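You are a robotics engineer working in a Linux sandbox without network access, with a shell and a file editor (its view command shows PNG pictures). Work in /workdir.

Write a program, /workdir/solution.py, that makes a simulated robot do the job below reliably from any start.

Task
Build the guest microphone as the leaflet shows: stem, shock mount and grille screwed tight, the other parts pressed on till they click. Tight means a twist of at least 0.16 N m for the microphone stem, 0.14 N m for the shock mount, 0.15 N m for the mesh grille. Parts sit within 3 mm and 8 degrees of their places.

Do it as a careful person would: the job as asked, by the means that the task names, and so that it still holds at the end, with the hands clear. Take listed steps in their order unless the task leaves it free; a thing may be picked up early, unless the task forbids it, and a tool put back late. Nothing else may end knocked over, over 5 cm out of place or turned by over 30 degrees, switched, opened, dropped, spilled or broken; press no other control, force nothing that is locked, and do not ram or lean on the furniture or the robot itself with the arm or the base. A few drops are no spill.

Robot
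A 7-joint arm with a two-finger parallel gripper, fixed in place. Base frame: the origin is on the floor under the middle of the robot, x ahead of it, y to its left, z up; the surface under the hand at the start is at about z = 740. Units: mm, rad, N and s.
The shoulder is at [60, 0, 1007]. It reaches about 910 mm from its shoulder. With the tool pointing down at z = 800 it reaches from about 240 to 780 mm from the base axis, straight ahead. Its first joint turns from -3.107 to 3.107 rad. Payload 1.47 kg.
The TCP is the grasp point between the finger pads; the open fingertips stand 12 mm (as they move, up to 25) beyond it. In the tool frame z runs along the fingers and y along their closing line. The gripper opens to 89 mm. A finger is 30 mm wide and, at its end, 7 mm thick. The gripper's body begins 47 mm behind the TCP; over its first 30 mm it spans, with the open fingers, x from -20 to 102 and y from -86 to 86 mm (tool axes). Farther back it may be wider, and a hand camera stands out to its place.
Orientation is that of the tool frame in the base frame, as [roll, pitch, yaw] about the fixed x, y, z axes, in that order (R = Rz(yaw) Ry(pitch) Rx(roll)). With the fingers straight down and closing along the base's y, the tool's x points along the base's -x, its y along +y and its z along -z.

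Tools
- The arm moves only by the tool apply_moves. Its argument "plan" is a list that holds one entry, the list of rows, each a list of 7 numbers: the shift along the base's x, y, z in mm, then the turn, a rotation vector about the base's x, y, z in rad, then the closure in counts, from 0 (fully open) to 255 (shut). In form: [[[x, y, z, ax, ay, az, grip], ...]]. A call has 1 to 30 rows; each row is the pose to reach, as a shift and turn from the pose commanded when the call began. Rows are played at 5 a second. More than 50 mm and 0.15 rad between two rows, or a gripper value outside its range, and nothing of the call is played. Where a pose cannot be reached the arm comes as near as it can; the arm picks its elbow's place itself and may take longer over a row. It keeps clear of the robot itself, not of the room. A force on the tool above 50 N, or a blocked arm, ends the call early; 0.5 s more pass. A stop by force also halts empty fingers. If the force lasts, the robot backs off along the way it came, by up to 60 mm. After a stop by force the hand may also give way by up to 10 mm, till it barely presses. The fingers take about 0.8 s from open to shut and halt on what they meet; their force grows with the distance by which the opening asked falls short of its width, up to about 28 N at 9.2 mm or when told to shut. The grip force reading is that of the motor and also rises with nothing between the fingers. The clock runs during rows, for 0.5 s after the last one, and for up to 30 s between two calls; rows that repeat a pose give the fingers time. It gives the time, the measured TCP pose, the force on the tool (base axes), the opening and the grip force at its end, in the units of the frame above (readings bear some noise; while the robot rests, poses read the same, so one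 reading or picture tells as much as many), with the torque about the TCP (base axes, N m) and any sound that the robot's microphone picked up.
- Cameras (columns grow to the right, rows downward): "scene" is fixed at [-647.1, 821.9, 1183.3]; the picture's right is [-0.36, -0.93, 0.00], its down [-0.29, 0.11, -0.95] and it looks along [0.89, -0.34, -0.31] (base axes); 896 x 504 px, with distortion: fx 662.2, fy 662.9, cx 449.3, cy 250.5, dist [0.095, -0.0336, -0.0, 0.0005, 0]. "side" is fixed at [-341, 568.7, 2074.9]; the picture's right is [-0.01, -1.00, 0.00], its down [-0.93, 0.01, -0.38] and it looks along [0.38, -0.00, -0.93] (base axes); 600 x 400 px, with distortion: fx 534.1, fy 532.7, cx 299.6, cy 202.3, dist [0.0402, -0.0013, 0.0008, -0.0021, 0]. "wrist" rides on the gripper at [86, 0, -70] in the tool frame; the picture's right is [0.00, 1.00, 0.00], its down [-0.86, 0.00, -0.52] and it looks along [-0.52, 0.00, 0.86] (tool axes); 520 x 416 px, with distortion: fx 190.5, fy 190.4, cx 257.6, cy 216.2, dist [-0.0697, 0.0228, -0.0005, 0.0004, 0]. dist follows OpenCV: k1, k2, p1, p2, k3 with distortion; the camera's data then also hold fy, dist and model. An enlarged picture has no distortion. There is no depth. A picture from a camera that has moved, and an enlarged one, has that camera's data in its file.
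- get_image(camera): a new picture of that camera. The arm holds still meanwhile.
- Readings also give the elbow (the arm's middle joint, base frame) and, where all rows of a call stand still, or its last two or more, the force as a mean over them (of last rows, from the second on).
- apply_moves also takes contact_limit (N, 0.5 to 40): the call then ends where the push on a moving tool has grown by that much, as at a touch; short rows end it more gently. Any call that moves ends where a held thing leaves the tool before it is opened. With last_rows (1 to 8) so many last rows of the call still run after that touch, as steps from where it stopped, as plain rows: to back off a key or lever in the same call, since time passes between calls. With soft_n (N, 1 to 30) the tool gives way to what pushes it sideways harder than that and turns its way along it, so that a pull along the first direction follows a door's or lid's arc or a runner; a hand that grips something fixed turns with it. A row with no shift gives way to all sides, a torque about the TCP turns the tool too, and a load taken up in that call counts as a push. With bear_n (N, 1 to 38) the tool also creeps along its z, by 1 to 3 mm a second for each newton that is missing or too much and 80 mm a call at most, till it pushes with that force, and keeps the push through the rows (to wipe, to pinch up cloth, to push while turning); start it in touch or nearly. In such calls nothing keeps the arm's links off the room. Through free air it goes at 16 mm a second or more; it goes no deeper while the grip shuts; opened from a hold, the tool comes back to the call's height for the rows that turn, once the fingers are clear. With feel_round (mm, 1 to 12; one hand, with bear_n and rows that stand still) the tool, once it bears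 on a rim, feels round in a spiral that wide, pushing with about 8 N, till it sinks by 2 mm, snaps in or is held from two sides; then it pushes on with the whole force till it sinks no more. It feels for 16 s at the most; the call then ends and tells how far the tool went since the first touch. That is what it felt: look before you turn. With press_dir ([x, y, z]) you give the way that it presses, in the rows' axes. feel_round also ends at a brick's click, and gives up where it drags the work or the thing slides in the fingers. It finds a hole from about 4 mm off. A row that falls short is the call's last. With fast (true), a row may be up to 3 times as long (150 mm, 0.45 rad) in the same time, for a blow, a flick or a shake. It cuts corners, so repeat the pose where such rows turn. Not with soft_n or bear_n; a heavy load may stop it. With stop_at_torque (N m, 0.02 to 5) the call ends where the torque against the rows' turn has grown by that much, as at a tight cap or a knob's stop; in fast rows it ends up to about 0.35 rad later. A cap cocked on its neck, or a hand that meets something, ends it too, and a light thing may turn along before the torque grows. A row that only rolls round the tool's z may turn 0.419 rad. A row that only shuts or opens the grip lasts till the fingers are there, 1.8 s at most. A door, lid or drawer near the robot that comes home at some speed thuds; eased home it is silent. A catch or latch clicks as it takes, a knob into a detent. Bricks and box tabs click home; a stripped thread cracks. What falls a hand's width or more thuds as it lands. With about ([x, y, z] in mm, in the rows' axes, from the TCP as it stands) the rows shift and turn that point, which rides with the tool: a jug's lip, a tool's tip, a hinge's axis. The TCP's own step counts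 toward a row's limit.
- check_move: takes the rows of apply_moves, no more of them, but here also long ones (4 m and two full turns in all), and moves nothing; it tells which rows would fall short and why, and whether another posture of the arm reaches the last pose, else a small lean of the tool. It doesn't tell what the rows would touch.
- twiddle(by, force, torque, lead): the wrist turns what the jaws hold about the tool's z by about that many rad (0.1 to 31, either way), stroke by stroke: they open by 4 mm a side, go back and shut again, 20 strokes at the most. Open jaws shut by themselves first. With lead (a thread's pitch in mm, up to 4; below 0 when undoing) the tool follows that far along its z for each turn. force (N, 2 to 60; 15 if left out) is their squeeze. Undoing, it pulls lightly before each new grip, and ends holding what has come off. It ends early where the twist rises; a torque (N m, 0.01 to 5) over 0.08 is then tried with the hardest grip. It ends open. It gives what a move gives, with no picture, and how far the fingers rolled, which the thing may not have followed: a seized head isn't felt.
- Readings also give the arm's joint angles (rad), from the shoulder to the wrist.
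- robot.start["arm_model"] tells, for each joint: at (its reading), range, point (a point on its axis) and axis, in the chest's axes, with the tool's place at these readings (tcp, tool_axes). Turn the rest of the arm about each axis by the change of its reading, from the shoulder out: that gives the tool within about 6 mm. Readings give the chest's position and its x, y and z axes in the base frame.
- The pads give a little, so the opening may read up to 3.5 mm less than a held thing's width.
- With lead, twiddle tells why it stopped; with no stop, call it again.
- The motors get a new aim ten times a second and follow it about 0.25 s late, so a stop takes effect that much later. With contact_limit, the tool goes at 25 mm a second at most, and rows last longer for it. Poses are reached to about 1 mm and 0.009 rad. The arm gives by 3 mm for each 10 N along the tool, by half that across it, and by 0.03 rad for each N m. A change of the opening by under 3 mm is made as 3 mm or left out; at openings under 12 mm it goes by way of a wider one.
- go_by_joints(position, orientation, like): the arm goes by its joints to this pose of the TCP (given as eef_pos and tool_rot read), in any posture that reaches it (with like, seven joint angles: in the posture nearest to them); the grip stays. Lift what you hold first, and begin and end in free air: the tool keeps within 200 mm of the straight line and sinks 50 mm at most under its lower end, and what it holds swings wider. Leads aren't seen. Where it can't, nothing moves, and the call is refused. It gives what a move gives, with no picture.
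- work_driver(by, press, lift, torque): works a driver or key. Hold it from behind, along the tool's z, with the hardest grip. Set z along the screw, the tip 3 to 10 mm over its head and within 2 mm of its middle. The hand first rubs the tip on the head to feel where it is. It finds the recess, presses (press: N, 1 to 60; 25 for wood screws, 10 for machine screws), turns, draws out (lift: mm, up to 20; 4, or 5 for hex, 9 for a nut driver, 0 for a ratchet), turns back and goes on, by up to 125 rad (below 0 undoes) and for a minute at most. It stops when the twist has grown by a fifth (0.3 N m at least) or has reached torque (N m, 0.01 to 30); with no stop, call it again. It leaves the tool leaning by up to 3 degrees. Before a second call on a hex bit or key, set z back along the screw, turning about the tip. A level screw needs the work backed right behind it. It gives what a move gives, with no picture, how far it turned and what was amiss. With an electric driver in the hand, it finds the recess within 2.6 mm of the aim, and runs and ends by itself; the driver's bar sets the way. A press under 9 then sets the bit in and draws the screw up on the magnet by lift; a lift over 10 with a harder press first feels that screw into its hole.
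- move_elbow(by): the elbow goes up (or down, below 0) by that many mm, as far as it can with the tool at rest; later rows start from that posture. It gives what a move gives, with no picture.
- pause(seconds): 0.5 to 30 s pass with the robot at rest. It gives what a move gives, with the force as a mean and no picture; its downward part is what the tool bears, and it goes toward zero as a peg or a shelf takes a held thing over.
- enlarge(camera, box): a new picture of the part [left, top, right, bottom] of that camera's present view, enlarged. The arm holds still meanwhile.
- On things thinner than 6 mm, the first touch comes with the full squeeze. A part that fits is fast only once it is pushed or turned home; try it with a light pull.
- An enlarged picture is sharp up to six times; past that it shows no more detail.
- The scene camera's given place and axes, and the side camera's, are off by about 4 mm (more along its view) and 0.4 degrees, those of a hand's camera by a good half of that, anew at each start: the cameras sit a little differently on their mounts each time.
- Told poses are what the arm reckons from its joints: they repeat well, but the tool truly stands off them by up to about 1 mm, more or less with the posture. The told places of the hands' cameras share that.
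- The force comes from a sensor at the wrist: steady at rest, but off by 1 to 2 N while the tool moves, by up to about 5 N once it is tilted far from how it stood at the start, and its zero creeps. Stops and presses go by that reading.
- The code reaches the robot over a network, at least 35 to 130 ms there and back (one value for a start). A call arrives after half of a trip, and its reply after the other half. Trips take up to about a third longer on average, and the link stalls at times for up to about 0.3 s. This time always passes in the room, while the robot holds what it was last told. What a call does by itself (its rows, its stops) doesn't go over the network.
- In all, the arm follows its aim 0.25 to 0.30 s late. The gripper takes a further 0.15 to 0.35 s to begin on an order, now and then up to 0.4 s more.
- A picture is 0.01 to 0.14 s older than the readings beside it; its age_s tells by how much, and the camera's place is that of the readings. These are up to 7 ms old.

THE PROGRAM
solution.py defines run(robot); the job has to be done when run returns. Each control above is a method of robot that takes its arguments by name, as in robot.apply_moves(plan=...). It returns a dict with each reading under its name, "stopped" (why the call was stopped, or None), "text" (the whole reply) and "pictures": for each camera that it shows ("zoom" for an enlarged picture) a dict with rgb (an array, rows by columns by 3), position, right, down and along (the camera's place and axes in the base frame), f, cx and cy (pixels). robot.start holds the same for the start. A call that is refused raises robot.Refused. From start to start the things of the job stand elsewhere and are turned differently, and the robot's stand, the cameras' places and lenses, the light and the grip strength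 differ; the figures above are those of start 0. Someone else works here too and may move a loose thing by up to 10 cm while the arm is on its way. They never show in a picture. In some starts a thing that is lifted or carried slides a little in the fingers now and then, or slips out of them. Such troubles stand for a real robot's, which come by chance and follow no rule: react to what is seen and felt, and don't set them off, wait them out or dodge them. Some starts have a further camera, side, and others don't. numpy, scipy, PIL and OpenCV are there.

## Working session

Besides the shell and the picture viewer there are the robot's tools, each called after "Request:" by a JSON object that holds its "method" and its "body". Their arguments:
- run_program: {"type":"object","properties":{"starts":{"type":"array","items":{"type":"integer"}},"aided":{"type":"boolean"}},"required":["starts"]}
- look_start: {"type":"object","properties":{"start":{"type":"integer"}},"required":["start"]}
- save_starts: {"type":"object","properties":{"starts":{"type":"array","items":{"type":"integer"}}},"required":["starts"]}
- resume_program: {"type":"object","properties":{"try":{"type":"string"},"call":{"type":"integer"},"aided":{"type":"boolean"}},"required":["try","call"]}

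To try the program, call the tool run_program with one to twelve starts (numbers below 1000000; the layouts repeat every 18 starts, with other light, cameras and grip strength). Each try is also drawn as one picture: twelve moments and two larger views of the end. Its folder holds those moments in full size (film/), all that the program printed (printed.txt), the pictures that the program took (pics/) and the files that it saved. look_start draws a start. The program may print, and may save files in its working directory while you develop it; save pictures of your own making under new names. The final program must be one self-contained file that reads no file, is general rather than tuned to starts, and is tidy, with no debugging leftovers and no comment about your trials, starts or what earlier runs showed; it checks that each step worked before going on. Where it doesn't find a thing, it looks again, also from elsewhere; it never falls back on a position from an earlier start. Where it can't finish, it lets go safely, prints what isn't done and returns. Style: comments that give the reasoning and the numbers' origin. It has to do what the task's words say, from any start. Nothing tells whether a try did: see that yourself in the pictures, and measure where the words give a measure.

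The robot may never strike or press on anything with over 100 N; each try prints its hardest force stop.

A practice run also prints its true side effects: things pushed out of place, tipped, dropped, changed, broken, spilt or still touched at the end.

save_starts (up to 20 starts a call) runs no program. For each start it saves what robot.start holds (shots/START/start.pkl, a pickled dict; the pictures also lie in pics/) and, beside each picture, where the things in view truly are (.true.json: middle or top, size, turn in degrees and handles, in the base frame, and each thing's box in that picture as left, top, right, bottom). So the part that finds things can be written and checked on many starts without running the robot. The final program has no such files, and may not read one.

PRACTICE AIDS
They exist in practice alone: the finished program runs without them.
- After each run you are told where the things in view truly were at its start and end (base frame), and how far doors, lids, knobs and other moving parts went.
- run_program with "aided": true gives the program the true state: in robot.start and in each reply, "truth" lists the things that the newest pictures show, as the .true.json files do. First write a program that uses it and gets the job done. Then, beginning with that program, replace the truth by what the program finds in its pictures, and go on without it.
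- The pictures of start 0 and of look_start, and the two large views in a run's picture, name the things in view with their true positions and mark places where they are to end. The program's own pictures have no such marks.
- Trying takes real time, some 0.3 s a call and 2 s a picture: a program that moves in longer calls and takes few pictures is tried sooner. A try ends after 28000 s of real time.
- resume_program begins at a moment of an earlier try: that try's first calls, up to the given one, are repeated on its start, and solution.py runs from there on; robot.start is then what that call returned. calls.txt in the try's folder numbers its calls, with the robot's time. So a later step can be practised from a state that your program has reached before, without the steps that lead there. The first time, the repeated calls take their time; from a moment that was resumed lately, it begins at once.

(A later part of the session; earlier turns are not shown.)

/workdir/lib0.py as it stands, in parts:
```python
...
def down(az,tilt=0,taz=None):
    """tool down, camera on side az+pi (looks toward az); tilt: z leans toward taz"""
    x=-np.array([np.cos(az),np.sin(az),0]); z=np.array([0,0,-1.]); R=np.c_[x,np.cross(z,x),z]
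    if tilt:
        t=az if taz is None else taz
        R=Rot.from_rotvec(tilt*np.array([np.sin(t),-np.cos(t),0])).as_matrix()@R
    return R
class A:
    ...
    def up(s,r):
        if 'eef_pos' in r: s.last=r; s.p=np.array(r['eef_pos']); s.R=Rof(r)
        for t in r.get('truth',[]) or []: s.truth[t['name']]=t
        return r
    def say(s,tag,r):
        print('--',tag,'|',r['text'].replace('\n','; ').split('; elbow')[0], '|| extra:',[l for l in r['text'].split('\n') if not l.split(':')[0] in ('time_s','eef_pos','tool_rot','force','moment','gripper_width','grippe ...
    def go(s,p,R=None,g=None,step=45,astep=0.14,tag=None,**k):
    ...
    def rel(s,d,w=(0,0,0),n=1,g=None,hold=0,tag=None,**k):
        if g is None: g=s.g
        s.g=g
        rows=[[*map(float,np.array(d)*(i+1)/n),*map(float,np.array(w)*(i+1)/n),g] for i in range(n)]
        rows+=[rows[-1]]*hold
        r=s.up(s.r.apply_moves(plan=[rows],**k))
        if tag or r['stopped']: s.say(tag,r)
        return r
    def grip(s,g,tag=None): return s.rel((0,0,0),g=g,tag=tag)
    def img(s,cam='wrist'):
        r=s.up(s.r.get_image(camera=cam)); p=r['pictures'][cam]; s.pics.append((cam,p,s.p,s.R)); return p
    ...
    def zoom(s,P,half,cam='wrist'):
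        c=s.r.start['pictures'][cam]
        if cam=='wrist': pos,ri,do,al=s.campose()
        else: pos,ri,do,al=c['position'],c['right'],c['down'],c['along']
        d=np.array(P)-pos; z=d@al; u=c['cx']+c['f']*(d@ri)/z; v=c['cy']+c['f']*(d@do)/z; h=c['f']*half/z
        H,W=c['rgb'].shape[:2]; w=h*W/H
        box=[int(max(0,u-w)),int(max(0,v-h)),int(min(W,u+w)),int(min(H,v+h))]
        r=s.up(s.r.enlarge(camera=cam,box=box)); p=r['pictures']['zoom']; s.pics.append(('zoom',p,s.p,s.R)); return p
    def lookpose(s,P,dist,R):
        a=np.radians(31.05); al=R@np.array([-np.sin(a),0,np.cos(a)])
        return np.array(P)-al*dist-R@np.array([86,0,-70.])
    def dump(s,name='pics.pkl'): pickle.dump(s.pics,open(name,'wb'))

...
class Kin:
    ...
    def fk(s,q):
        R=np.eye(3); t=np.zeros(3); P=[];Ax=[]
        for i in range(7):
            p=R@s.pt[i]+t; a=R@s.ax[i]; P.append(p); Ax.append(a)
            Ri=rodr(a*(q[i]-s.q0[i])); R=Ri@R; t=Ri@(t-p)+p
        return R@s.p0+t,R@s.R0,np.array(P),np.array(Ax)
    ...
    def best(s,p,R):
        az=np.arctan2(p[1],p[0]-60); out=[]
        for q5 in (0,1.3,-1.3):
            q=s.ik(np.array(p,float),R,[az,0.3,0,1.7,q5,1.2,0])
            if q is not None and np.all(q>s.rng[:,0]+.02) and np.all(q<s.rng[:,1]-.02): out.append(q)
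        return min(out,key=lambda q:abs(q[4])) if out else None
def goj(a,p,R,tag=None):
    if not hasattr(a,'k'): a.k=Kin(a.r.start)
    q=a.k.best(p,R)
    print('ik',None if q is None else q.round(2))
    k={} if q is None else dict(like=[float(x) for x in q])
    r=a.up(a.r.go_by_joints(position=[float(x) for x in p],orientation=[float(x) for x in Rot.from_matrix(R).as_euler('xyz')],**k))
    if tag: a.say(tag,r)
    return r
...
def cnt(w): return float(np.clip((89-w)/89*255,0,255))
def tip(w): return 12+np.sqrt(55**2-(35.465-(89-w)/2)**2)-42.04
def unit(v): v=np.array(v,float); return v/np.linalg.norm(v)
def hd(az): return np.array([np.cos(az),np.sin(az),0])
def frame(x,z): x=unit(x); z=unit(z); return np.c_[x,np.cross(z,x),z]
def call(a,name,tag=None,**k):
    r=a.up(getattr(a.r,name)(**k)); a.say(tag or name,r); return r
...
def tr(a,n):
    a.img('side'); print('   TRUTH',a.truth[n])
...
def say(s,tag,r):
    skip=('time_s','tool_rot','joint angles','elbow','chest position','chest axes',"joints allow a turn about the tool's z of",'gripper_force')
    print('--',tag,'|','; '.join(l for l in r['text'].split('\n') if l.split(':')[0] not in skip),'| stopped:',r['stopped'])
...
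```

View /workdir/runs/005_start11/film.png

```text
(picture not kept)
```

```bash
cd /workdir; cat runs/005_start11/calls.txt; python3 - <<'EOF'
import pickle
from lib0 import *
st=pickle.load(open('shots/11/start.pkl','rb')); k=Kin(st)
th=np.radians(25);az=np.radians(-60); zz=hd(az)*np.cos(th)-Z*np.sin(th); xx=hd(az)*np.sin(th)+Z*np.cos(th); R2=frame(xx,zz)
q0=np.array([.6,-.2,0,2.5,-.6,1,-.9]); q1=np.array([ 0.62,0.05,0.,2.51,-1.25,1.26,2.53])
for t in np.linspace(0,1,6): 
    p,R,P,_=k.fk(q0+(q1-q0)*t); print(p.round(),P[5].round(),P[3].round())
EOF
cat > solution.py <<'EOF'
import sys,os,time,pickle
sys.path.insert(0,'/workdir')
from lib0 import *
def run(robot):
    a=A(robot); a.g=255
    print(list(robot.start))
    a.k=Kin(pickle.load(open('/workdir/shots/11/start.pkl','rb')))
    q0=np.array(a.last['joint angles']); q1=np.array([ 0.62,0.05,0.,2.51,-1.25,1.26,2.53]); print(q0)
    for t in (0.25,0.5,0.75,1):
        q=q0+(q1-q0)*t; p,R,_,_=a.k.fk(q)
        try:
            t0=time.time()
            r=a.up(robot.go_by_joints(position=list(map(float,p)),orientation=list(map(float,Rot.from_matrix(R).as_euler('xyz'))),like=list(map(float,q))))
            print(t,q.round(2),r['joint angles'],r['time_s'],p.round(1),a.p,time.time()-t0)
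        except robot.Refused as e: print(t,e)
    # back by rows
    q0,q1=np.array(a.last['joint angles']),q0
    rows=[]
    for t in np.linspace(0,1,31)[1:]:
        p,R,_,_=a.k.fk(q0+(q1-q0)*t); rows.append([*map(float,p-a.p),*map(float,Rot.from_matrix(R@a.R.T).as_rotvec()),255])
    print(np.round(rows,2))
    print(robot.check_move(plan=[rows])['text'])
    t0=time.time();r=a.up(robot.apply_moves(plan=[rows])); print(r['text'],q1,time.time()-t0)
EOF
```

```text
1 1.4 s apply_moves
2 3.9 s go_by_joints
3 8.4 s apply_moves
4 10.2 s apply_moves
5 10.2 s enlarge
6 11.6 s apply_moves
7 11.6 s get_image
8 13.2 s pause
[407. 123. 900.] [ 308.  169. 1134.] [  54.   -4. 1305.]
[412. 100. 892.] [ 312.  174. 1118.] [  67.    5. 1304.]
[420.  79. 888.] [ 315.  177. 1102.] [  79.   13. 1304.]
[431.  61. 887.] [ 317.  181. 1086.] [  91.   22. 1302.]
[443.  47. 889.] [ 319.  183. 1070.] [ 103.   30. 1300.]
[458.  37. 893.] [ 320.  186. 1053.] [ 114.   39. 1297.]
```

Request:
{"method": "resume_program", "body": {"try": "runs/005_start11", "call": 8, "aided": true}}

```text
start 11: the program ran to its end; ended at 27 s after 6 calls; force stops 0; side effects: gmic stem is still touched; picture: runs/006_start11/film.png
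truly, at the start (base frame, mm): microphone stem middle [366.0, 98.0, 759.0], turned 115.0 degrees; shock mount middle [325.0, 308.0, 768.0], turned 18.0 degrees; microphone body middle [438.0, -56.0, 767.0], turned -46.0 degrees; microphone capsule middle [302.0, 102.0, 757.0], turned 140.0 degrees; mesh grille middle [528.0, -114.0, 769.0], turned -18.0 degrees; foam cover middle [400.0, -174.0, 775.0], turned 100.0 degrees; pop screen middle [475.0, 320.0, 857.0], turned -90.0 degrees; microphone foot middle [465.0, 80.0, 763.0], turned -90.0 degrees; green work board middle [425.0, 80.0, 751.0], turned -90.0 degrees
truly, at the end (base frame, mm): microphone stem middle [366.0, 96.0, 859.0], turned 138.0 degrees; shock mount middle [325.0, 308.0, 768.0], turned 18.0 degrees; microphone body middle [441.0, -55.0, 767.0], turned 21.0 degrees; microphone capsule middle [302.0, 102.0, 757.0], turned 140.0 degrees; mesh grille middle [528.0, -114.0, 769.0], turned -18.0 degrees; foam cover middle [400.0, -174.0, 775.0], turned 100.0 degrees; pop screen middle [475.0, 320.0, 857.0], turned -90.0 degrees; green work board middle [425.0, 80.0, 751.0], turned -90.0 degrees; microphone foot middle [465.0, 80.0, 763.0], turned -90.0 degrees; guest microphone leaflet middle [711.0, 100.0, 873.0], turned -79.0 degrees
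e-01
   2.550e+02]
 [-2.415e+01  4.060e+00 -5.440e+00 -2.200e-01  6.400e-01  3.100e-01
   2.550e+02]
 [-2.745e+01  5.150e+00 -6.220e+00 -2.400e-01  7.300e-01  3.600e-01
   2.550e+02]
 [-3.072e+01  6.360e+00 -7.000e+00 -2.700e-01  8.100e-01  4.100e-01
   2.550e+02]
 [-3.395e+01  7.670e+00 -7.770e+00 -3.000e-01  9.000e-01  4.700e-01
   2.550e+02]
 [-3.715e+01  9.100e+00 -8.520e+00 -3.200e-01  9.800e-01  5.300e-01
   2.550e+02]
 [-4.030e+01  1.064e+01 -9.260e+00 -3.500e-01  1.060e+00  5.900e-01
   2.550e+02]
 [-4.341e+01  1.229e+01 -9.990e+00 -3.800e-01  1.140e+00  6.600e-01
   2.550e+02]
 [-4.648e+01  1.405e+01 -1.069e+01 -4.000e-01  1.220e+00  7.200e-01
   2.550e+02]
 [-4.951e+01  1.591e+01 -1.137e+01 -4.300e-01  1.290e+00  7.900e-01
   2.550e+02]
 [-5.250e+01  1.787e+01 -1.202e+01 -4.600e-01  1.360e+00  8.600e-01
   2.550e+02]
 [-5.543e+01  1.994e+01 -1.264e+01 -4.900e-01  1.430e+00  9.400e-01
   2.550e+02]
 [-5.833e+01  2.211e+01 -1.323e+01 -5.200e-01  1.500e+00  1.010e+00
   2.550e+02]
 [-6.117e+01  2.437e+01 -1.378e+01 -5.500e-01  1.570e+00  1.090e+00
   2.550e+02]
 [-6.397e+01  2.672e+01 -1.428e+01 -5.900e-01  1.630e+00  1.170e+00
   2.550e+02]
 [-6.672e+01  2.917e+01 -1.475e+01 -6.200e-01  1.690e+00  1.250e+00
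   2.550e+02]
 [-6.941e+01  3.171e+01 -1.517e+01 -6.600e-01  1.740e+00  1.340e+00
   2.550e+02]
 [-7.206e+01  3.434e+01 -1.553e+01 -7.000e-01  1.790e+00  1.420e+00
   2.550e+02]
 [-7.466e+01  3.704e+01 -1.585e+01 -7.400e-01  1.840e+00  1.510e+00
   2.550e+02]
 [-7.721e+01  3.983e+01 -1.611e+01 -7.800e-01  1.880e+00  1.600e+00
   2.550e+02]
 [-7.971e+01  4.269e+01 -1.631e+01 -8.300e-01  1.920e+00  1.690e+00
   2.550e+02]
 [-8.216e+01  4.563e+01 -1.645e+01 -8.800e-01  1.960e+00  1.780e+00
   2.550e+02]
 [-8.456e+01  4.864e+01 -1.652e+01 -9.400e-01  1.990e+00  1.870e+00
   2.550e+02]
 [-8.690e+01  5.172e+01 -1.653e+01 -1.000e+00  2.010e+00  1.960e+00
   2.550e+02]
 [-8.919e+01  5.485e+01 -1.647e+01 -1.060e+00  2.030e+00  2.060e+00
   2.550e+02]]
every row is in reach
time_s: 26.9
eef_pos: [368.0, 92.0, 876.2]
tool_rot: [3.138, 0.542, 2.003]
force: [-0.4, 0.1, -1.8]
moment: [0.01, -0.09, 0.06]
gripper_width: 30.0
gripper_force: 28.2
joint angles: [0.726, -0.295, -0.12, 2.665, -0.693, 1.0, -0.937]
elbow: [38.1, -28.1, 1302.0]
joints allow a turn about the tool's z of: [4.363, -2.094]
chest position: [-0.1, -0.1, 1006.9]
chest axes: [[1.0, 0.0, 0.0], [0.0, 1.0, 0.0], [0.0, 0.0, 1.0]] [ 0.66  -0.293 -0.056  2.663 -0.67   0.991 -0.962] 5.44986629486084
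```

```bash
cd /workdir; head -8 runs/006_start11/printed.txt | cut -c1-400; cat runs/006_start11/calls.txt | tail -8
```

```text
['stopped', 'text', 'time_s', 'eef_pos', 'tool_rot', 'force', 'mean force', 'moment', 'gripper_width', 'gripper_force', 'joint angles', 'elbow', 'chest position', 'chest axes', 'truth', 'pictures', 'arm_model']
[ 0.66  -0.293 -0.056  2.663 -0.67   0.991 -0.962]
0.25 [ 0.65 -0.21 -0.04  2.62 -0.82  1.06 -0.09] [0.616, -0.206, -0.009, 2.625, -0.812, 1.054, -0.091] 14.9 [386.4  71.2 876.9] [386.7  71.4 876.6] 1.4533889293670654
0.5 [ 0.64 -0.12 -0.03  2.59 -0.96  1.13  0.78] [0.545, -0.126, 0.065, 2.59, -0.951, 1.115, 0.775] 16.7 [407.7  54.4 880.4] [407.8  54.1 880.7] 1.805307149887085
0.75 [ 0.63 -0.04 -0.01  2.55 -1.1   1.19  1.66] [0.511, -0.037, 0.106, 2.552, -1.105, 1.19, 1.658] 18.5 [431.6  42.7 886.2] [431.3  42.8 886.3] 1.4807054996490479
1 [ 0.62  0.05  0.    2.51 -1.25  1.26  2.53] [0.504, 0.049, 0.117, 2.512, -1.255, 1.265, 2.532] 20.2 [457.7  37.  893. ] [457.6  37.  893.2] 1.6075611114501953
[[-3.680e+00 -3.000e-02 -8.200e-01 -3.000e-02  9.000e-02  4.000e-02
   2.550e+02]
7 11.6 s get_image
8 13.2 s pause
9 14.9 s go_by_joints
10 16.7 s go_by_joints
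11 18.5 s go_by_joints
12 20.2 s go_by_joints
13 20.3 s check_move
14 26.9 s apply_moves
```

```bash
cd /workdir; cat >> lib0.py <<'EOF'
def gop(a,p,R,tag=None):
    if not hasattr(a,'k'): a.k=Kin(a.r.start)
    q1=a.k.best(p,R); q0=np.array(a.last['joint angles'])
    if q1 is None: raise Exception('no ik')
    print('ik',q1.round(2))
    ts=np.linspace(0,1,200); F=[a.k.fk(q0+(q1-q0)*t)[:2] for t in ts]
    e0=a.p-F[0][0]; F=[(f[0]+e0*(1-t),f[1]) for f,t in zip(F,ts)]
    zmin=min(a.p[2],p[2]); F=[(np.r_[f[0][:2],max(f[0][2],zmin)],f[1]) for f in F]
    W=[]; last=(a.p,a.R)
    for i,f in enumerate(F):
        if i==199 or np.linalg.norm(f[0]-last[0])>40 or Rot.from_matrix(f[1]@last[1].T).magnitude()>0.11: W.append(f); last=f
    while W:
        rows=[]
        for f in W[:30]:
            w=Rot.from_matrix(f[1]@a.R.T).as_rotvec()
            if np.linalg.norm(w)>2.2: break
            rows.append([*map(float,f[0]-a.p),*map(float,w),a.g])
        W=W[len(rows):]
        r=a.up(a.r.apply_moves(plan=[rows]))
        if r['stopped']: a.say('STOP',r); return r
    if tag: a.say(tag,r); print('    q',r['joint angles'])
    return r
A.goj=gop
EOF
cat > solution.py <<'EOF'
import sys,os,time
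sys.path.insert(0,'/workdir')
from lib0 import *
def run(robot):
    a=A(robot); a.g=255
    h=hd(np.radians(115)); t=np.radians(96); ax=h*np.sin(t)+Z*np.cos(t); up=np.cross(np.cross(ax,Z),ax); up=unit(up)
    B=np.array([366,98,759.])-35*ax
    th=np.radians(25)
    z=-np.sin(th)*ax-np.cos(th)*up; x=np.cos(th)*ax-np.sin(th)*up
    R=frame(x,z)
    p=B+ax*(3+13.6)+up*(-5)-z*tip(30)
    Bt=R.T@(B-p); At=R.T@ax
    # stand on the foot
    S=np.array([465,80-58,764.])
    az=np.radians(-60); zz=hd(az)*np.cos(th)-Z*np.sin(th); xx=hd(az)*np.sin(th)+Z*np.cos(th); R2=frame(xx,zz); print(R2@At)
    p2=S-R2@Bt
    a.goj(p2+Z*100,R2,'over'); a.img(); a.go(p2+Z*10,R2,tag='low');  a.go(p2-Z*6,R2,tag='touch',contact_limit=3); print(p2)
    a.img('scene'); a.grip(cnt(55),'open'); a.go(a.p-zz*60+Z*40,tag='back'); a.tr('microphone stem')
    a.go(a.p+Z*80)
    c=np.array(a.truth['microphone stem']['centre'])
    R=down(np.radians(-90)); p=np.array([c[0],c[1],764+4+tip(30)])
    a.goj(p+Z*100,R,'top'); a.go(p,R,tag='at',contact_limit=8); a.grip(255,'grip'); a.img(); a.go(p+Z*25,tag='lift')
    p=np.array([465,55,p[2]]); a.go(p+Z*25); a.go(p+Z*16,tag='above'); a.img('scene')
    a.go(p-Z*2,tag='touch',contact_limit=3); a.img('scene'); a.tr('microphone stem')
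    a.dump()
EOF
```

```text
(no output)
```

Request:
{"method": "resume_program", "body": {"try": "runs/005_start11", "call": 8, "aided": true}}

```text
start 11: the program ran to its end; ended at 43 s after 22 calls; force stops 0; side effects: gmic stem is still touched; picture: runs/007_start11/film.png
truly, at the start (base frame, mm): microphone stem middle [366.0, 98.0, 759.0], turned 115.0 degrees; shock mount middle [325.0, 308.0, 768.0], turned 18.0 degrees; microphone body middle [438.0, -56.0, 767.0], turned -46.0 degrees; microphone capsule middle [302.0, 102.0, 757.0], turned 140.0 degrees; mesh grille middle [528.0, -114.0, 769.0], turned -18.0 degrees; foam cover middle [400.0, -174.0, 775.0], turned 100.0 degrees; pop screen middle [475.0, 320.0, 857.0], turned -90.0 degrees; microphone foot middle [465.0, 80.0, 763.0], turned -90.0 degrees; green work board middle [425.0, 80.0, 751.0], turned -90.0 degrees
truly, at the end (base frame, mm): microphone stem middle [464.0, 57.0, 810.0], turned 117.0 degrees; shock mount middle [325.0, 308.0, 768.0], turned 18.0 degrees; microphone body middle [441.0, -55.0, 767.0], turned 21.0 degrees; microphone capsule middle [302.0, 102.0, 757.0], turned 140.0 degrees; mesh grille middle [528.0, -114.0, 769.0], turned -18.0 degrees; foam cover middle [400.0, -174.0, 775.0], turned 100.0 degrees; pop screen middle [475.0, 320.0, 857.0], turned -90.0 degrees; microphone foot middle [465.0, 80.0, 763.0], turned -90.0 degrees; green work board middle [425.0, 80.0, 751.0], turned -90.0 degrees; guest microphone leaflet middle [711.0, 100.0, 873.0], turned -79.0 degrees
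dth: 30.0 | stopped: None
    q [0.466, 0.051, 0.155, 2.515, -1.253, 1.258, 2.532]
-- low | eef_pos: [455.9, 37.3, 801.5]; force: [-0.5, -0.1, -1.1]; moment: [0.15, -0.02, 0.13]; gripper_width: 30.0 | stopped: None
-- touch | eef_pos: [456.1, 36.4, 791.5]; force: [-0.5, -0.2, 0.9]; moment: [0.09, -0.03, 0.11]; gripper_width: 30.0; stopped in row 1: the force on the tool changed by as much as was asked; the commanded pose now lies on the row's line, as far along as the tool got | stopped: stopped in row 1: the force on the tool changed by as much as was asked; the commanded pose now lies on the row's line, as far along as the tool got
[456.33629214  37.0059822  791.01144494]
-- open | eef_pos: [456.2, 36.4, 791.5]; force: [-0.4, 0.0, 0.6]; mean force: [-0.37, -0.06, 0.62]; moment: [0.12, -0.03, 0.11]; gripper_width: 54.3 | stopped: None
-- back | eef_pos: [429.3, 83.8, 856.8]; force: [0.0, 0.3, 0.6]; moment: [0.09, 0.0, 0.05]; gripper_width: 54.3 | stopped: None
   TRUTH {'name': 'microphone stem', 'centre': [465.0, 21.0, 799.0], 'size': [30.0, 30.0, 70.0], 'yaw': 117.0, 'tilt': 0, 'foot_top_z': [764.0, 834.0]}
ik [ 0.05 -0.11  0.    2.39 -0.    0.86 -1.52]
-- top | eef_pos: [465.3, 21.1, 893.1]; force: [-0.2, 0.2, -0.1]; moment: [-0.03, -0.05, -0.01]; gripper_width: 54.3 | stopped: None
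    q [0.349, -0.119, -0.295, 2.395, -0.044, 0.859, -1.489]
-- at | eef_pos: [464.5, 21.2, 792.1]; force: [-0.2, -0.1, -0.1]; moment: [0.01, -0.02, 0.0]; gripper_width: 54.3 | stopped: None
-- grip | eef_pos: [464.7, 21.3, 792.4]; force: [0.0, 0.0, 0.1]; mean force: [-0.04, -0.01, 0.05]; moment: [0.0, -0.03, 0.0]; gripper_width: 30.0 | stopped: None
-- lift | eef_pos: [464.7, 21.0, 817.8]; force: [0.0, -0.1, -1.6]; moment: [0.01, -0.01, -0.01]; gripper_width: 30.0 | stopped: None
-- above | eef_pos: [465.1, 55.2, 809.0]; force: [0.0, -0.1, -1.5]; moment: [0.02, 0.0, 0.0]; gripper_width: 30.0 | stopped: None
-- touch | eef_pos: [464.6, 55.4, 803.2]; force: [-0.3, 0.0, -1.8]; moment: [0.0, -0.06, 0.0]; gripper_width: 30.0; stopped in row 1: the force on the tool changed by as much as was asked; the commanded pose now lies on the row's line, as far along as the tool got | stopped: stopped in row 1: the force on the tool changed by as much as was asked; the commanded pose now lies on the row's line, as far along as the tool got
   TRUTH {'name': 'microphone stem', 'centre': [464.0, 57.0, 810.0], 'size': [30.0, 30.0, 70.0], 'yaw': 117.0, 'tilt': 3, 'foot_top_z': [774.0, 846.0]}
```

```bash
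cd /workdir; tail -9 runs/007_start11/calls.txt; cat > solution.py <<'EOF'
import sys,os,time
sys.path.insert(0,'/workdir')
from lib0 import *
def run(robot):
    a=A(robot); a.g=255
    a.tr('microphone stem')
    a.go([465,53.5,806],tag='above')
    a.rel((0,0,0),hold=2,bear_n=8,feel_round=4,tag='feel'); a.tr('microphone stem')
    a.call('twiddle',by=6.3,force=15,torque=0.2,lead=1.25); a.tr('microphone stem')
    a.call('twiddle',by=20,force=15,torque=0.2,lead=1.25); a.tr('microphone stem')
    a.img('scene')
EOF
```

```text
22 39.5 s apply_moves
23 39.5 s get_image
24 40.4 s apply_moves
25 41.2 s apply_moves
26 42.0 s apply_moves
27 42.1 s get_image
28 43.2 s apply_moves
29 43.3 s get_image
30 43.3 s get_image
```

Request:
{"method": "resume_program", "body": {"try": "runs/007_start11", "call": 26, "aided": true}}

```text
start 11: the program ran to its end; ended at 130 s after 9 calls; force stops 0; side effects: none; picture: runs/008_start11/film.png
truly, at the start (base frame, mm): microphone stem middle [366.0, 98.0, 759.0], turned 115.0 degrees; shock mount middle [325.0, 308.0, 768.0], turned 18.0 degrees; microphone body middle [438.0, -56.0, 767.0], turned -46.0 degrees; microphone capsule middle [302.0, 102.0, 757.0], turned 140.0 degrees; mesh grille middle [528.0, -114.0, 769.0], turned -18.0 degrees; foam cover middle [400.0, -174.0, 775.0], turned 100.0 degrees; pop screen middle [475.0, 320.0, 857.0], turned -90.0 degrees; microphone foot middle [465.0, 80.0, 763.0], turned -90.0 degrees; green work board middle [425.0, 80.0, 751.0], turned -90.0 degrees
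truly, at the end (base frame, mm): microphone stem middle [465.0, 52.0, 799.0], turned 132.0 degrees; shock mount middle [325.0, 308.0, 768.0], turned 18.0 degrees; microphone body middle [441.0, -55.0, 767.0], turned 21.0 degrees; microphone capsule middle [302.0, 102.0, 757.0], turned 140.0 degrees; mesh grille middle [528.0, -114.0, 769.0], turned -18.0 degrees; foam cover middle [400.0, -174.0, 775.0], turned 100.0 degrees; pop screen middle [475.0, 320.0, 857.0], turned -90.0 degrees; microphone foot middle [465.0, 80.0, 763.0], turned -90.0 degrees; green work board middle [425.0, 80.0, 751.0], turned -90.0 degrees; guest microphone leaflet middle [711.0, 100.0, 873.0], turned -79.0 degrees
   TRUTH {'name': 'microphone stem', 'centre': [465.0, 55.0, 815.0], 'size': [30.0, 30.0, 70.0], 'yaw': 117.0, 'tilt': 0, 'foot_top_z': [780.0, 850.0]}
-- above | eef_pos: [465.6, 53.5, 805.8]; force: [-0.2, 0.0, -1.6]; moment: [0.0, -0.02, -0.01]; gripper_width: 30.0 | stopped: None
-- feel | eef_pos: [465.7, 51.8, 796.3]; force: [-0.3, 0.2, 0.0]; mean force: [-2.95, -0.75, 4.84]; moment: [0.01, -0.01, 0.02]; gripper_width: 30.0; the tool went since the first touch: [-0.2, -1.0, -6.5]; stopped in row 3: it sank and bears again, or is held from two sides; the commanded pose is now the measured one | stopped: stopped in row 3: it sank and bears again, or is held from two sides; the commanded pose is now the measured one
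   TRUTH {'name': 'microphone stem', 'centre': [465.0, 52.0, 803.0], 'size': [30.0, 30.0, 70.0], 'yaw': 118.0, 'tilt': 0, 'foot_top_z': [768.0, 838.0]}
-- twiddle | eef_pos: [465.5, 52.2, 795.3]; force: [-0.1, 0.1, 0.0]; mean force: [-0.19, 0.17, 0.05]; moment: [-0.02, -0.02, -0.01]; gripper_width: 45.6; fingers rolled: 6.301; strokes: 3 | stopped: None
   TRUTH {'name': 'microphone stem', 'centre': [465.0, 52.0, 802.0], 'size': [30.0, 30.0, 70.0], 'yaw': 117.0, 'tilt': 0, 'foot_top_z': [767.0, 837.0]}
-- twiddle | eef_pos: [465.4, 52.6, 792.4]; force: [0.0, 0.5, 0.1]; mean force: [0.1, 0.17, 0.1]; moment: [-0.07, -0.01, -0.01]; gripper_width: 45.2; fingers rolled: 12.078; strokes: 7; stopped: the twist at the wrist rose to the torque asked for | stopped: the twist at the wrist rose to the torque asked for
   TRUTH {'name': 'microphone stem', 'centre': [465.0, 52.0, 799.0], 'size': [30.0, 30.0, 70.0], 'yaw': 132.0, 'tilt': 0, 'foot_top_z': [764.0, 834.0]}
```

```bash
cd /workdir; tail -9 runs/008_start11/calls.txt; cat > solution.py <<'EOF'
import sys,os,time
sys.path.insert(0,'/workdir')
from lib0 import *
def run(robot):
    a=A(robot); a.g=255
    t0=time.time()
    print(a.last['joint angles'])
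    # own strokes
    a.g=cnt(42); a.grip(a.g)
    def roll(w,**k):
        # roll about the tool z
        while abs(w)>1e-6:
            d=np.clip(w,-2.9,2.9); n=int(np.ceil(abs(d)/k.get('st',0.4))); w-=d
            r=a.rel(-Z*k.get('lead',0)*d/6.283,-Z*d,n=n,**k.get('o',{}))
            print('roll',d,r['eef_pos'],r['force'],r['moment'],r['joint angles'][6],r['time_s'],time.time()-t0)
            if r['stopped']: return True
    for i in range(5):
        roll(-2.7-a.last['joint angles'][6])
        a.grip(255,'grip')
        if roll(5.4,lead=1.25,st=0.3,o=dict(stop_at_torque=0.08)): break
        a.tr('microphone stem')
        a.grip(cnt(42))
    a.tr('microphone stem')
    for i in range(25):
        r=a.rel((0,0,0),-Z*0.03,hold=1); print(r['joint angles'][6],r['moment'],r['force'],r.get('sound'),[k for k in r if k not in robot.start])
    a.tr('microphone stem'); print(a.truth['microphone foot'])
    a.grip(cnt(42),'open'); a.tr('microphone stem')
EOF
```

```text
27 42.0 s get_image
28 42.9 s apply_moves
29 46.8 s apply_moves
30 46.8 s get_image
31 67.2 s twiddle
32 67.2 s get_image
33 129.5 s twiddle
34 129.5 s get_image
35 129.6 s get_image
```

Request:
{"method": "resume_program", "body": {"try": "runs/008_start11", "call": 30, "aided": true}}

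```text
start 11: the program ran to its end; ended at 117 s after 54 calls; force stops 0; side effects: none; picture: runs/009_start11/film.png
truly, at the start (base frame, mm): microphone stem middle [366.0, 98.0, 759.0], turned 115.0 degrees; shock mount middle [325.0, 308.0, 768.0], turned 18.0 degrees; microphone body middle [438.0, -56.0, 767.0], turned -46.0 degrees; microphone capsule middle [302.0, 102.0, 757.0], turned 140.0 degrees; mesh grille middle [528.0, -114.0, 769.0], turned -18.0 degrees; foam cover middle [400.0, -174.0, 775.0], turned 100.0 degrees; pop screen middle [475.0, 320.0, 857.0], turned -90.0 degrees; microphone foot middle [465.0, 80.0, 763.0], turned -90.0 degrees; green work board middle [425.0, 80.0, 751.0], turned -90.0 degrees
truly, at the end (base frame, mm): microphone stem middle [465.0, 52.0, 799.0], turned 117.0 degrees; shock mount middle [325.0, 308.0, 768.0], turned 18.0 degrees; microphone body middle [441.0, -55.0, 767.0], turned 21.0 degrees; microphone capsule middle [302.0, 102.0, 757.0], turned 140.0 degrees; mesh grille middle [528.0, -114.0, 769.0], turned -18.0 degrees; foam cover middle [400.0, -174.0, 775.0], turned 100.0 degrees; pop screen middle [475.0, 320.0, 857.0], turned -90.0 degrees; microphone foot middle [465.0, 80.0, 763.0], turned -90.0 degrees; green work board middle [425.0, 80.0, 751.0], turned -90.0 degrees; guest microphone leaflet middle [711.0, 100.0, 873.0], turned -79.0 degrees
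.02, -0.03, 0.27] [0.0, -0.3, 0.1] None ["joints allow a turn about the tool's z of"]
-0.066 [0.02, -0.01, 0.26] [0.0, -0.3, 0.1] None ["joints allow a turn about the tool's z of"]
-0.038 [-0.02, -0.04, 0.32] [0.0, -0.2, 0.0] None ["joints allow a turn about the tool's z of"]
-0.01 [-0.02, -0.04, 0.3] [-0.1, -0.2, 0.2] None ["joints allow a turn about the tool's z of"]
0.021 [-0.03, -0.06, 0.31] [0.3, -0.1, 0.1] None ["joints allow a turn about the tool's z of"]
0.051 [-0.05, -0.07, 0.3] [-0.4, -0.1, 0.0] None ["joints allow a turn about the tool's z of"]
0.084 [-0.03, -0.05, 0.28] [-0.3, -0.1, 0.1] None ["joints allow a turn about the tool's z of"]
0.11 [-0.04, -0.05, 0.24] [-0.3, 0.0, -0.1] None ["joints allow a turn about the tool's z of"]
0.138 [-0.02, -0.05, 0.23] [-0.2, 0.0, -0.1] None ["joints allow a turn about the tool's z of"]
0.171 [-0.03, -0.06, 0.22] [-0.3, 0.0, 0.3] None ["joints allow a turn about the tool's z of"]
0.197 [0.0, -0.03, 0.2] [0.5, 0.0, 0.1] None ["joints allow a turn about the tool's z of"]
0.227 [-0.09, -0.02, 0.18] [-0.3, 0.5, 0.2] None ["joints allow a turn about the tool's z of"]
0.258 [-0.03, -0.04, 0.16] [-0.2, 0.2, 0.0] None ["joints allow a turn about the tool's z of"]
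0.29 [-0.03, -0.02, 0.15] [-0.1, 0.2, 0.2] None ["joints allow a turn about the tool's z of"]
0.321 [-0.03, -0.01, 0.1] [0.0, 0.1, 0.1] None ["joints allow a turn about the tool's z of"]
0.351 [-0.04, 0.0, 0.23] [0.1, -0.1, 0.1] None ["joints allow a turn about the tool's z of"]
0.375 [-0.02, -0.03, 0.29] [0.0, -0.2, 0.1] None ["joints allow a turn about the tool's z of"]
0.4 [-0.01, -0.02, 0.43] [-0.1, -0.3, 0.3] None ["joints allow a turn about the tool's z of"]
0.426 [-0.03, -0.04, 0.5] [-0.2, -0.3, 0.1] None ["joints allow a turn about the tool's z of"]
0.459 [-0.05, -0.04, 0.45] [-0.1, -0.2, 0.1] None ["joints allow a turn about the tool's z of"]
   TRUTH {'name': 'microphone stem', 'centre': [465.0, 52.0, 799.0], 'size': [30.0, 30.0, 70.0], 'yaw': 117.0, 'tilt': 0, 'foot_top_z': [764.0, 834.0]}
{'name': 'microphone foot', 'centre': [465.0, 80.0, 763.0], 'size': [160.0, 104.0, 34.0], 'yaw': -90.0, 'tilt': 0, 'foot_top_z': [746.0, 780.0]}
-- open | eef_pos: [465.0, 52.4, 792.6]; force: [-0.2, 0.3, 0.1]; mean force: [-0.17, 0.14, 0.12]; moment: [-0.04, -0.04, -0.01]; gripper_width: 42.0 | stopped: None
   TRUTH {'name': 'microphone stem', 'centre': [465.0, 52.0, 799.0], 'size': [30.0, 30.0, 70.0], 'yaw': 117.0, 'tilt': 0, 'foot_top_z': [764.0, 834.0]}
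```

```bash
cd /workdir; cut -c1-330 runs/009_start11/printed.txt
```

```text
[0.368, 0.117, -0.237, 2.468, 0.054, 0.56, -1.485]
roll -1.215 [465.0, 51.7, 796.3] [-0.1, 0.1, 0.0] [-0.02, -0.02, 0.0] -2.681 49.4 1.5934083461761475
-- grip | eef_pos: [465.2, 52.3, 796.3]; force: [0.4, 2.0, 0.1]; mean force: [0.16, 1.0, 0.07]; moment: [-0.04, -0.05, 0.01]; gripper_width: 29.6 | stopped: None
roll 2.9 [465.6, 52.3, 795.8] [-0.4, 0.9, 0.4] [0.01, -0.07, -0.03] 0.192 53.2 6.506407976150513
roll 2.5000000000000004 [465.4, 52.2, 795.3] [-0.3, 0.3, 0.1] [-0.02, -0.02, 0.02] 2.628 56.0 11.109601974487305
   TRUTH {'name': 'microphone stem', 'centre': [465.0, 52.0, 802.0], 'size': [30.0, 30.0, 70.0], 'yaw': 168.0, 'tilt': 0, 'foot_top_z': [767.0, 837.0]}
roll -2.9 [466.0, 51.9, 795.0] [-0.3, 0.3, -0.1] [-0.05, -0.06, -0.01] -0.206 59.4 13.70966649055481
roll -2.43 [465.9, 51.6, 795.0] [0.0, 0.3, 0.3] [-0.03, -0.02, -0.01] -2.597 61.4 15.039224863052368
-- grip | eef_pos: [465.7, 52.4, 795.0]; force: [0.4, 1.8, 0.2]; mean force: [0.12, 0.99, 0.18]; moment: [-0.02, -0.04, 0.0]; gripper_width: 29.6 | stopped: None
roll 2.9 [465.6, 52.4, 794.5] [-0.4, 0.1, 0.3] [0.01, -0.05, 0.03] 0.251 65.8 20.889241456985474
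roll 2.5000000000000004 [465.7, 52.4, 794.1] [-0.3, 0.3, 0.2] [0.01, -0.04, -0.02] 2.691 68.1 25.29439902305603
   TRUTH {'name': 'microphone stem', 'centre': [465.0, 52.0, 801.0], 'size': [30.0, 30.0, 70.0], 'yaw': -142.0, 'tilt': 0, 'foot_top_z': [766.0, 836.0]}
roll -2.9 [465.8, 51.7, 794.2] [-0.1, 0.4, 0.0] [-0.05, -0.02, 0.01] -0.14 71.8 28.569706201553345
roll -2.491 [466.0, 51.6, 793.8] [-0.2, 0.1, -0.1] [-0.01, -0.05, -0.01] -2.595 73.8 30.071794033050537
-- grip | eef_pos: [466.0, 52.0, 794.0]; force: [0.2, 1.3, 0.1]; mean force: [0.01, 0.77, 0.13]; moment: [-0.01, -0.06, 0.0]; gripper_width: 30.0 | stopped: None
roll 2.9 [465.1, 52.4, 793.5] [-1.8, 3.1, 0.3] [-0.03, -0.06, 0.02] 0.255 79.1 37.70582890510559
roll 2.5000000000000004 [466.1, 52.4, 793.1] [1.9, 2.4, 0.1] [0.02, -0.12, 0.02] 2.712 81.5 42.16388964653015
   TRUTH {'name': 'microphone stem', 'centre': [465.0, 52.0, 800.0], 'size': [30.0, 30.0, 70.0], 'yaw': -91.0, 'tilt': 0, 'foot_top_z': [765.0, 835.0]}
roll -2.9 [465.1, 52.3, 793.1] [-0.3, 0.2, 0.0] [-0.03, -0.06, 0.0] -0.12 84.9 44.70975112915039
roll -2.5050000000000003 [465.6, 51.4, 793.1] [-0.1, 0.4, 0.0] [-0.05, -0.02, 0.0] -2.608 86.9 46.05698561668396
-- grip | eef_pos: [465.7, 52.2, 793.2]; force: [0.6, 1.6, 0.0]; mean force: [0.27, 0.86, 0.02]; moment: [-0.05, 0.0, 0.02]; gripper_width: 29.6 | stopped: None
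-- None | eef_pos: [465.6, 52.2, 792.7]; force: [-0.4, 0.6, -0.2]; moment: [-0.03, -0.02, -0.17]; gripper_width: 29.6; stopped in row 10: the torque grew by the amount asked; the commanded pose is now the measured one | stopped: stopped in row 10: the torque grew by the amount asked; the commanded pose is now the measured one
roll 2.9 [465.6, 52.2, 792.7] [-0.4, 0.6, -0.2] [-0.03, -0.02, -0.17] -0.257 90.6 51.196736335754395
   TRUTH {'name': 'microphone stem', 'centre': [465.0, 52.0, 799.0], 'size': [30.0, 30.0, 70.0], 'yaw': 129.0, 'tilt': 0, 'foot_top_z': [764.0, 834.0]}
-0.241 [-0.04, -0.03, 0.22] [-0.1, 0.0, -0.5] None ["joints allow a turn about the tool's z of"]
-0.213 [-0.04, -0.03, 0.22] [-0.1, 0.1, -0.2] None ["joints allow a turn about the tool's z of"]
-0.183 [-0.05, -0.01, 0.25] [0.0, 0.1, 0.1] None ["joints allow a turn about the tool's z of"]
-0.157 [-0.03, -0.01, 0.29] [0.1, 0.1, 0.1] None ["joints allow a turn about the tool's z of"]
-0.126 [0.01, -0.02, 0.25] [-0.1, -0.1, 0.1] None ["joints allow a turn about the tool's z of"]
-0.096 [0.02, -0.03, 0.27] [0.0, -0.3, 0.1] None ["joints allow a turn about the tool's z of"]
-0.066 [0.02, -0.01, 0.26] [0.0, -0.3, 0.1] None ["joints allow a turn about the tool's z of"]
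-0.038 [-0.02, -0.04, 0.32] [0.0, -0.2, 0.0] None ["joints allow a turn about the tool's z of"]
-0.01 [-0.02, -0.04, 0.3] [-0.1, -0.2, 0.2] None ["joints allow a turn about the tool's z of"]
0.021 [-0.03, -0.06, 0.31] [0.3, -0.1, 0.1] None ["joints allow a turn about the tool's z of"]
0.051 [-0.05, -0.07, 0.3] [-0.4, -0.1, 0.0] None ["joints allow a turn about the tool's z of"]
0.084 [-0.03, -0.05, 0.28] [-0.3, -0.1, 0.1] None ["joints allow a turn about the tool's z of"]
0.11 [-0.04, -0.05, 0.24] [-0.3, 0.0, -0.1] None ["joints allow a turn about the tool's z of"]
0.138 [-0.02, -0.05, 0.23] [-0.2, 0.0, -0.1] None ["joints allow a turn about the tool's z of"]
0.171 [-0.03, -0.06, 0.22] [-0.3, 0.0, 0.3] None ["joints allow a turn about the tool's z of"]
0.197 [0.0, -0.03, 0.2] [0.5, 0.0, 0.1] None ["joints allow a turn about the tool's z of"]
0.227 [-0.09, -0.02, 0.18] [-0.3, 0.5, 0.2] None ["joints allow a turn about the tool's z of"]
0.258 [-0.03, -0.04, 0.16] [-0.2, 0.2, 0.0] None ["joints allow a turn about the tool's z of"]
0.29 [-0.03, -0.02, 0.15] [-0.1, 0.2, 0.2] None ["joints allow a turn about the tool's z of"]
0.321 [-0.03, -0.01, 0.1] [0.0, 0.1, 0.1] None ["joints allow a turn about the tool's z of"]
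0.351 [-0.04, 0.0, 0.23] [0.1, -0.1, 0.1] None ["joints allow a turn about the tool's z of"]
0.375 [-0.02, -0.03, 0.29] [0.0, -0.2, 0.1] None ["joints allow a turn about the tool's z of"]
0.4 [-0.01, -0.02, 0.43] [-0.1, -0.3, 0.3] None ["joints allow a turn about the tool's z of"]
0.426 [-0.03, -0.04, 0.5] [-0.2, -0.3, 0.1] None ["joints allow a turn about the tool's z of"]
0.459 [-0.05, -0.04, 0.45] [-0.1, -0.2, 0.1] None ["joints allow a turn about the tool's z of"]
   TRUTH {'name': 'microphone stem', 'centre': [465.0, 52.0, 799.0], 'size': [30.0, 30.0, 70.0], 'yaw': 117.0, 'tilt': 0, 'foot_top_z': [764.0, 834.0]}
{'name': 'microphone foot', 'centre': [465.0, 80.0, 763.0], 'size': [160.0, 104.0, 34.0], 'yaw': -90.0, 'tilt': 0, 'foot_top_z': [746.0, 780.0]}
-- open | eef_pos: [465.0, 52.4, 792.6]; force: [-0.2, 0.3, 0.1]; mean force: [-0.17, 0.14, 0.12]; moment: [-0.04, -0.04, -0.01]; gripper_width: 42.0 | stopped: None
   TRUTH {'name': 'microphone stem', 'centre': [465.0, 52.0, 799.0], 'size': [30.0, 30.0, 70.0], 'yaw': 117.0, 'tilt': 0, 'foot_top_z': [764.0, 834.0]}
```

```bash
cd /workdir; cat >> lib0.py <<'EOF'
def say(s,tag,r):
    skip=('tool_rot','joint angles','elbow','chest position','chest axes',"joints allow a turn about the tool's z of",'gripper_force')
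    print('--',tag,'|','; '.join(l.split('; the commanded')[0] for l in r['text'].split('\n') if l.split(':')[0] not in skip))
A.say=say
def tr(a,*ns):
    a.img('side')
    for n in ns:
        t=a.truth[n]; print('   TRUTH',n,t['centre'],t['yaw'],t['tilt'],t['foot_top_z'])
A.tr=tr
EOF
cat > solution.py <<'EOF'
import sys,os,time
sys.path.insert(0,'/workdir')
from lib0 import *
def run(robot):
    a=A(robot); a.g=cnt(45); a.last=robot.pause(seconds=0.5); a.up(a.last)
    a.k=Kin(pickle.load(open('/workdir/shots/11/start.pkl','rb')))
    a.go(a.p+Z*110,tag='up'); a.grip(0)
    R=down(np.radians(-60)); p=np.array([325,308,746+9+tip(58)])
    a.goj(p+Z*120,R); a.go(p,R,tag='at'); a.grip(255,'grip'); a.go(p+Z*110,tag='lift'); a.img()
    a.zoom(a.p,50,'scene')
    R=down(np.radians(-90)); p=np.array([465.3,52.2,834+9+tip(58)])
    a.goj(p+Z*20,R,'over'); a.go(p+Z*2,R,tag='above')
    a.rel((0,0,0),hold=2,bear_n=8,feel_round=4,tag='feel'); a.tr('shock mount')
    a.call('twiddle',by=31,force=15,torque=0.2,lead=1.25); a.tr('shock mount','microphone stem','microphone foot')
    a.go(a.p+Z*100,tag='up')
    # body
    ax=hd(np.radians(-46-22)); C=np.array([441,-55,767.])
    R=down(np.radians(-90),-0.54); a.goj(a.lookpose(C,220,R),R,'look'); a.zoom(C,60)
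    a.dump()
EOF
```

```text
(no output)
```

Request:
{"method": "resume_program", "body": {"try": "runs/008_start11", "call": 35, "aided": true}}

```text
start 11: the program crashed; ended at 233 s after 18 calls; force stops 0; side effects: none; picture: runs/010_start11/film.png
truly, at the start (base frame, mm): microphone stem middle [366.0, 98.0, 759.0], turned 115.0 degrees; shock mount middle [325.0, 308.0, 768.0], turned 18.0 degrees; microphone body middle [438.0, -56.0, 767.0], turned -46.0 degrees; microphone capsule middle [302.0, 102.0, 757.0], turned 140.0 degrees; mesh grille middle [528.0, -114.0, 769.0], turned -18.0 degrees; foam cover middle [400.0, -174.0, 775.0], turned 100.0 degrees; pop screen middle [475.0, 320.0, 857.0], turned -90.0 degrees; microphone foot middle [465.0, 80.0, 763.0], turned -90.0 degrees; green work board middle [425.0, 80.0, 751.0], turned -90.0 degrees
truly, at the end (base frame, mm): microphone stem middle [464.0, 21.0, 799.0], turned 128.0 degrees; shock mount middle [464.0, 21.0, 846.0], turned -9.0 degrees; microphone body middle [353.0, -89.0, 767.0], turned 19.0 degrees; microphone capsule middle [302.0, 101.0, 757.0], turned 140.0 degrees; mesh grille middle [528.0, -114.0, 769.0], turned -18.0 degrees; foam cover middle [400.0, -174.0, 775.0], turned 100.0 degrees; pop screen middle [475.0, 320.0, 857.0], turned -90.0 degrees; microphone foot middle [461.0, 49.0, 763.0], turned -85.0 degrees; green work board middle [425.0, 80.0, 751.0], turned -90.0 degrees; guest microphone leaflet middle [711.0, 100.0, 873.0], turned -79.0 degrees; purple t-shirt middle [663.0, -362.0, 784.0], its own corners (two of the hem, then the upper outer ends) [[655.0, -268.0, 743.0], [681.0, -372.0, 742.0], [534.0, -281.0,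 752.0], [722.0, -293.0, 741.0]], the middle of its top edge [631.0, -472.0, 745.0], 12% lying open
.7
-- grip | time_s: 142.2; eef_pos: [325.6, 307.6, 777.0]; force: [-0.2, 0.1, 0.4]; mean force: [-0.27, 0.12, 0.52]; moment: [-0.02, -0.03, -0.01]; gripper_width: 57.6
-- lift | time_s: 143.4; eef_pos: [325.1, 307.8, 886.0]; force: [-0.1, 0.3, -0.3]; moment: [-0.05, -0.04, -0.01]; gripper_width: 57.6
ik [ 0.13 -0.09 -0.    2.39  0.    0.84 -1.44]
-- over | time_s: 145.7; eef_pos: [464.7, 52.2, 884.1]; force: [-0.2, 0.3, -0.3]; moment: [-0.04, -0.04, -0.01]; gripper_width: 57.6
    q [0.867, -0.117, -0.73, 2.393, -0.106, 0.841, -1.361]
-- above | time_s: 146.5; eef_pos: [466.3, 52.7, 865.8]; force: [0.3, 0.5, 0.3]; moment: [-0.06, 0.02, -0.01]; gripper_width: 57.6
-- feel | time_s: 151.8; eef_pos: [465.5, 50.9, 859.1]; force: [-0.4, -0.3, 0.8]; mean force: [-0.84, -0.1, 6.85]; moment: [-0.06, -0.11, 0.01]; gripper_width: 57.6; the tool went since the first touch: [-1.0, -1.6, -6.1]; stopped in row 3: it sank and bears again, or is held from two sides
   TRUTH shock mount [465.0, 52.0, 850.0] -12.0 0 [828.0, 872.0]
-- twiddle | time_s: 226.6; eef_pos: [465.6, 52.3, 856.2]; force: [-0.3, 0.2, 0.3]; mean force: [-0.31, 0.12, 0.26]; moment: [-0.02, -0.06, -0.01]; gripper_width: 70.9; fingers rolled: 18.832; strokes: 8; stopped: the twist at the wrist rose to the torque asked for
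   TRUTH shock mount [465.0, 52.0, 846.0] -14.0 0 [824.0, 868.0]
   TRUTH microphone stem [465.0, 52.0, 799.0] 123.0 0 [764.0, 834.0]
   TRUTH microphone foot [465.0, 80.0, 763.0] -90.0 0 [746.0, 780.0]
-- up | time_s: 228.0; eef_pos: [465.7, 52.5, 956.1]; force: [-0.1, 0.2, 0.0]; moment: [-0.03, -0.02, 0.0]; gripper_width: 44.1; stopped in row 3: the held thing left the tool
ik [-0.49  0.05 -0.    2.27  0.52  1.15 -2.35]
-- look | time_s: 232.8; eef_pos: [441.3, -92.7, 882.8]; force: [-0.1, 0.1, 0.6]; moment: [-0.07, 0.02, -0.03]; gripper_width: 0.0
    q [-0.016, 0.054, -0.478, 2.265, 0.541, 1.168, -2.368]
Traceback (most recent call last):
  File "solution.py", line 18, in run
    R=down(np.radians(-90),-0.54); a.goj(a.lookpose(C,220,R),R,'look'); a.zoom(C,60)
                                                                        ~~~~~~^^^^^^
  File "/workdir/lib0.py", line 47, in zoom
    c=s.r.start['pictures'][cam]
      ~~~~~~~~~~~~~~~~~~~~~^^^^^
KeyError: 'wrist'
```

```bash
cd /workdir; grep -n twiddle runs/010_start11/calls.txt; cat >> lib0.py <<'EOF'
def resume(robot,n):
    a=A.__new__(A); a.r=robot; a.truth={}; a.pics=[]; a.st=pickle.load(open(f'/workdir/shots/{n}/start.pkl','rb'))
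    a.up(robot.pause(seconds=0.5)); a.k=Kin(a.st); a.g=255 if a.last['gripper_force']>10 else cnt(a.last['gripper_width'])
    robot.start['pictures']=a.st['pictures']
    return a
def call(a,name,tag=None,**k):
    r=a.up(getattr(a.r,name)(**k)); a.say(tag or name,r)
    if name=='twiddle': a.g=cnt(r['gripper_width'])
    return r
A.call=call
EOF
cat > solution.py <<'EOF'
import sys,os,time
sys.path.insert(0,'/workdir')
from lib0 import *
def run(robot):
    a=resume(robot,11)
    a.go(a.p+Z*100,tag='up')
    # body
    ax=hd(np.radians(-46-22)); C=np.array([441,-55,767.])
    R=down(np.radians(-90),-0.54); a.goj(a.lookpose(C,260,R),R,'look'); a.zoom(C,60); a.tr('microphone body')
    a.dump()
EOF
```

```text
31:31 67.2 s twiddle
33:33 129.5 s twiddle
50:50 226.6 s twiddle
```

Request:
{"method": "resume_program", "body": {"try": "runs/010_start11", "call": 50, "aided": true}}

```text
start 11: the program ran to its end; ended at 234 s after 5 calls; force stops 0; side effects: none; picture: runs/011_start11/film.png
truly, at the start (base frame, mm): microphone stem middle [366.0, 98.0, 759.0], turned 115.0 degrees; shock mount middle [325.0, 308.0, 768.0], turned 18.0 degrees; microphone body middle [438.0, -56.0, 767.0], turned -46.0 degrees; microphone capsule middle [302.0, 102.0, 757.0], turned 140.0 degrees; mesh grille middle [528.0, -114.0, 769.0], turned -18.0 degrees; foam cover middle [400.0, -174.0, 775.0], turned 100.0 degrees; pop screen middle [475.0, 320.0, 857.0], turned -90.0 degrees; microphone foot middle [465.0, 80.0, 763.0], turned -90.0 degrees; green work board middle [425.0, 80.0, 751.0], turned -90.0 degrees
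truly, at the end (base frame, mm): microphone stem middle [465.0, 52.0, 799.0], turned 123.0 degrees; shock mount middle [465.0, 52.0, 846.0], turned -14.0 degrees; microphone body middle [441.0, -55.0, 767.0], turned 21.0 degrees; microphone capsule middle [302.0, 102.0, 757.0], turned 140.0 degrees; mesh grille middle [528.0, -114.0, 769.0], turned -18.0 degrees; foam cover middle [400.0, -174.0, 775.0], turned 100.0 degrees; pop screen middle [475.0, 320.0, 857.0], turned -90.0 degrees; microphone foot middle [465.0, 80.0, 763.0], turned -90.0 degrees; green work board middle [425.0, 80.0, 751.0], turned -90.0 degrees; guest microphone leaflet middle [711.0, 100.0, 873.0], turned -79.0 degrees; purple t-shirt middle [663.0, -362.0, 784.0], its own corners (two of the hem, then the upper outer ends) [[655.0, -268.0, 743.0], [681.0, -372.0, 742.0], [534.0, -281.0, 752.0], [722.0, -293.0, 741.0]], the middle of its top edge [631.0, -472.0, 745.0], 12% lying open
-- up | time_s: 228.8; eef_pos: [465.3, 52.3, 956.1]; force: [-0.3, 0.1, 0.2]; moment: [0.0, -0.05, -0.01]; gripper_width: 70.9
ik [-0.5  -0.02  0.    2.22  0.5   1.25 -2.3 ]
-- look | time_s: 233.5; eef_pos: [441.2, -92.1, 922.8]; force: [-0.2, -0.2, 0.4]; moment: [-0.02, 0.0, -0.04]; gripper_width: 70.9
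    q [0.04, -0.024, -0.531, 2.225, 0.483, 1.246, -2.285]
   TRUTH microphone body [441.0, -55.0, 767.0] 21.0 90 [743.0, 791.0]
```

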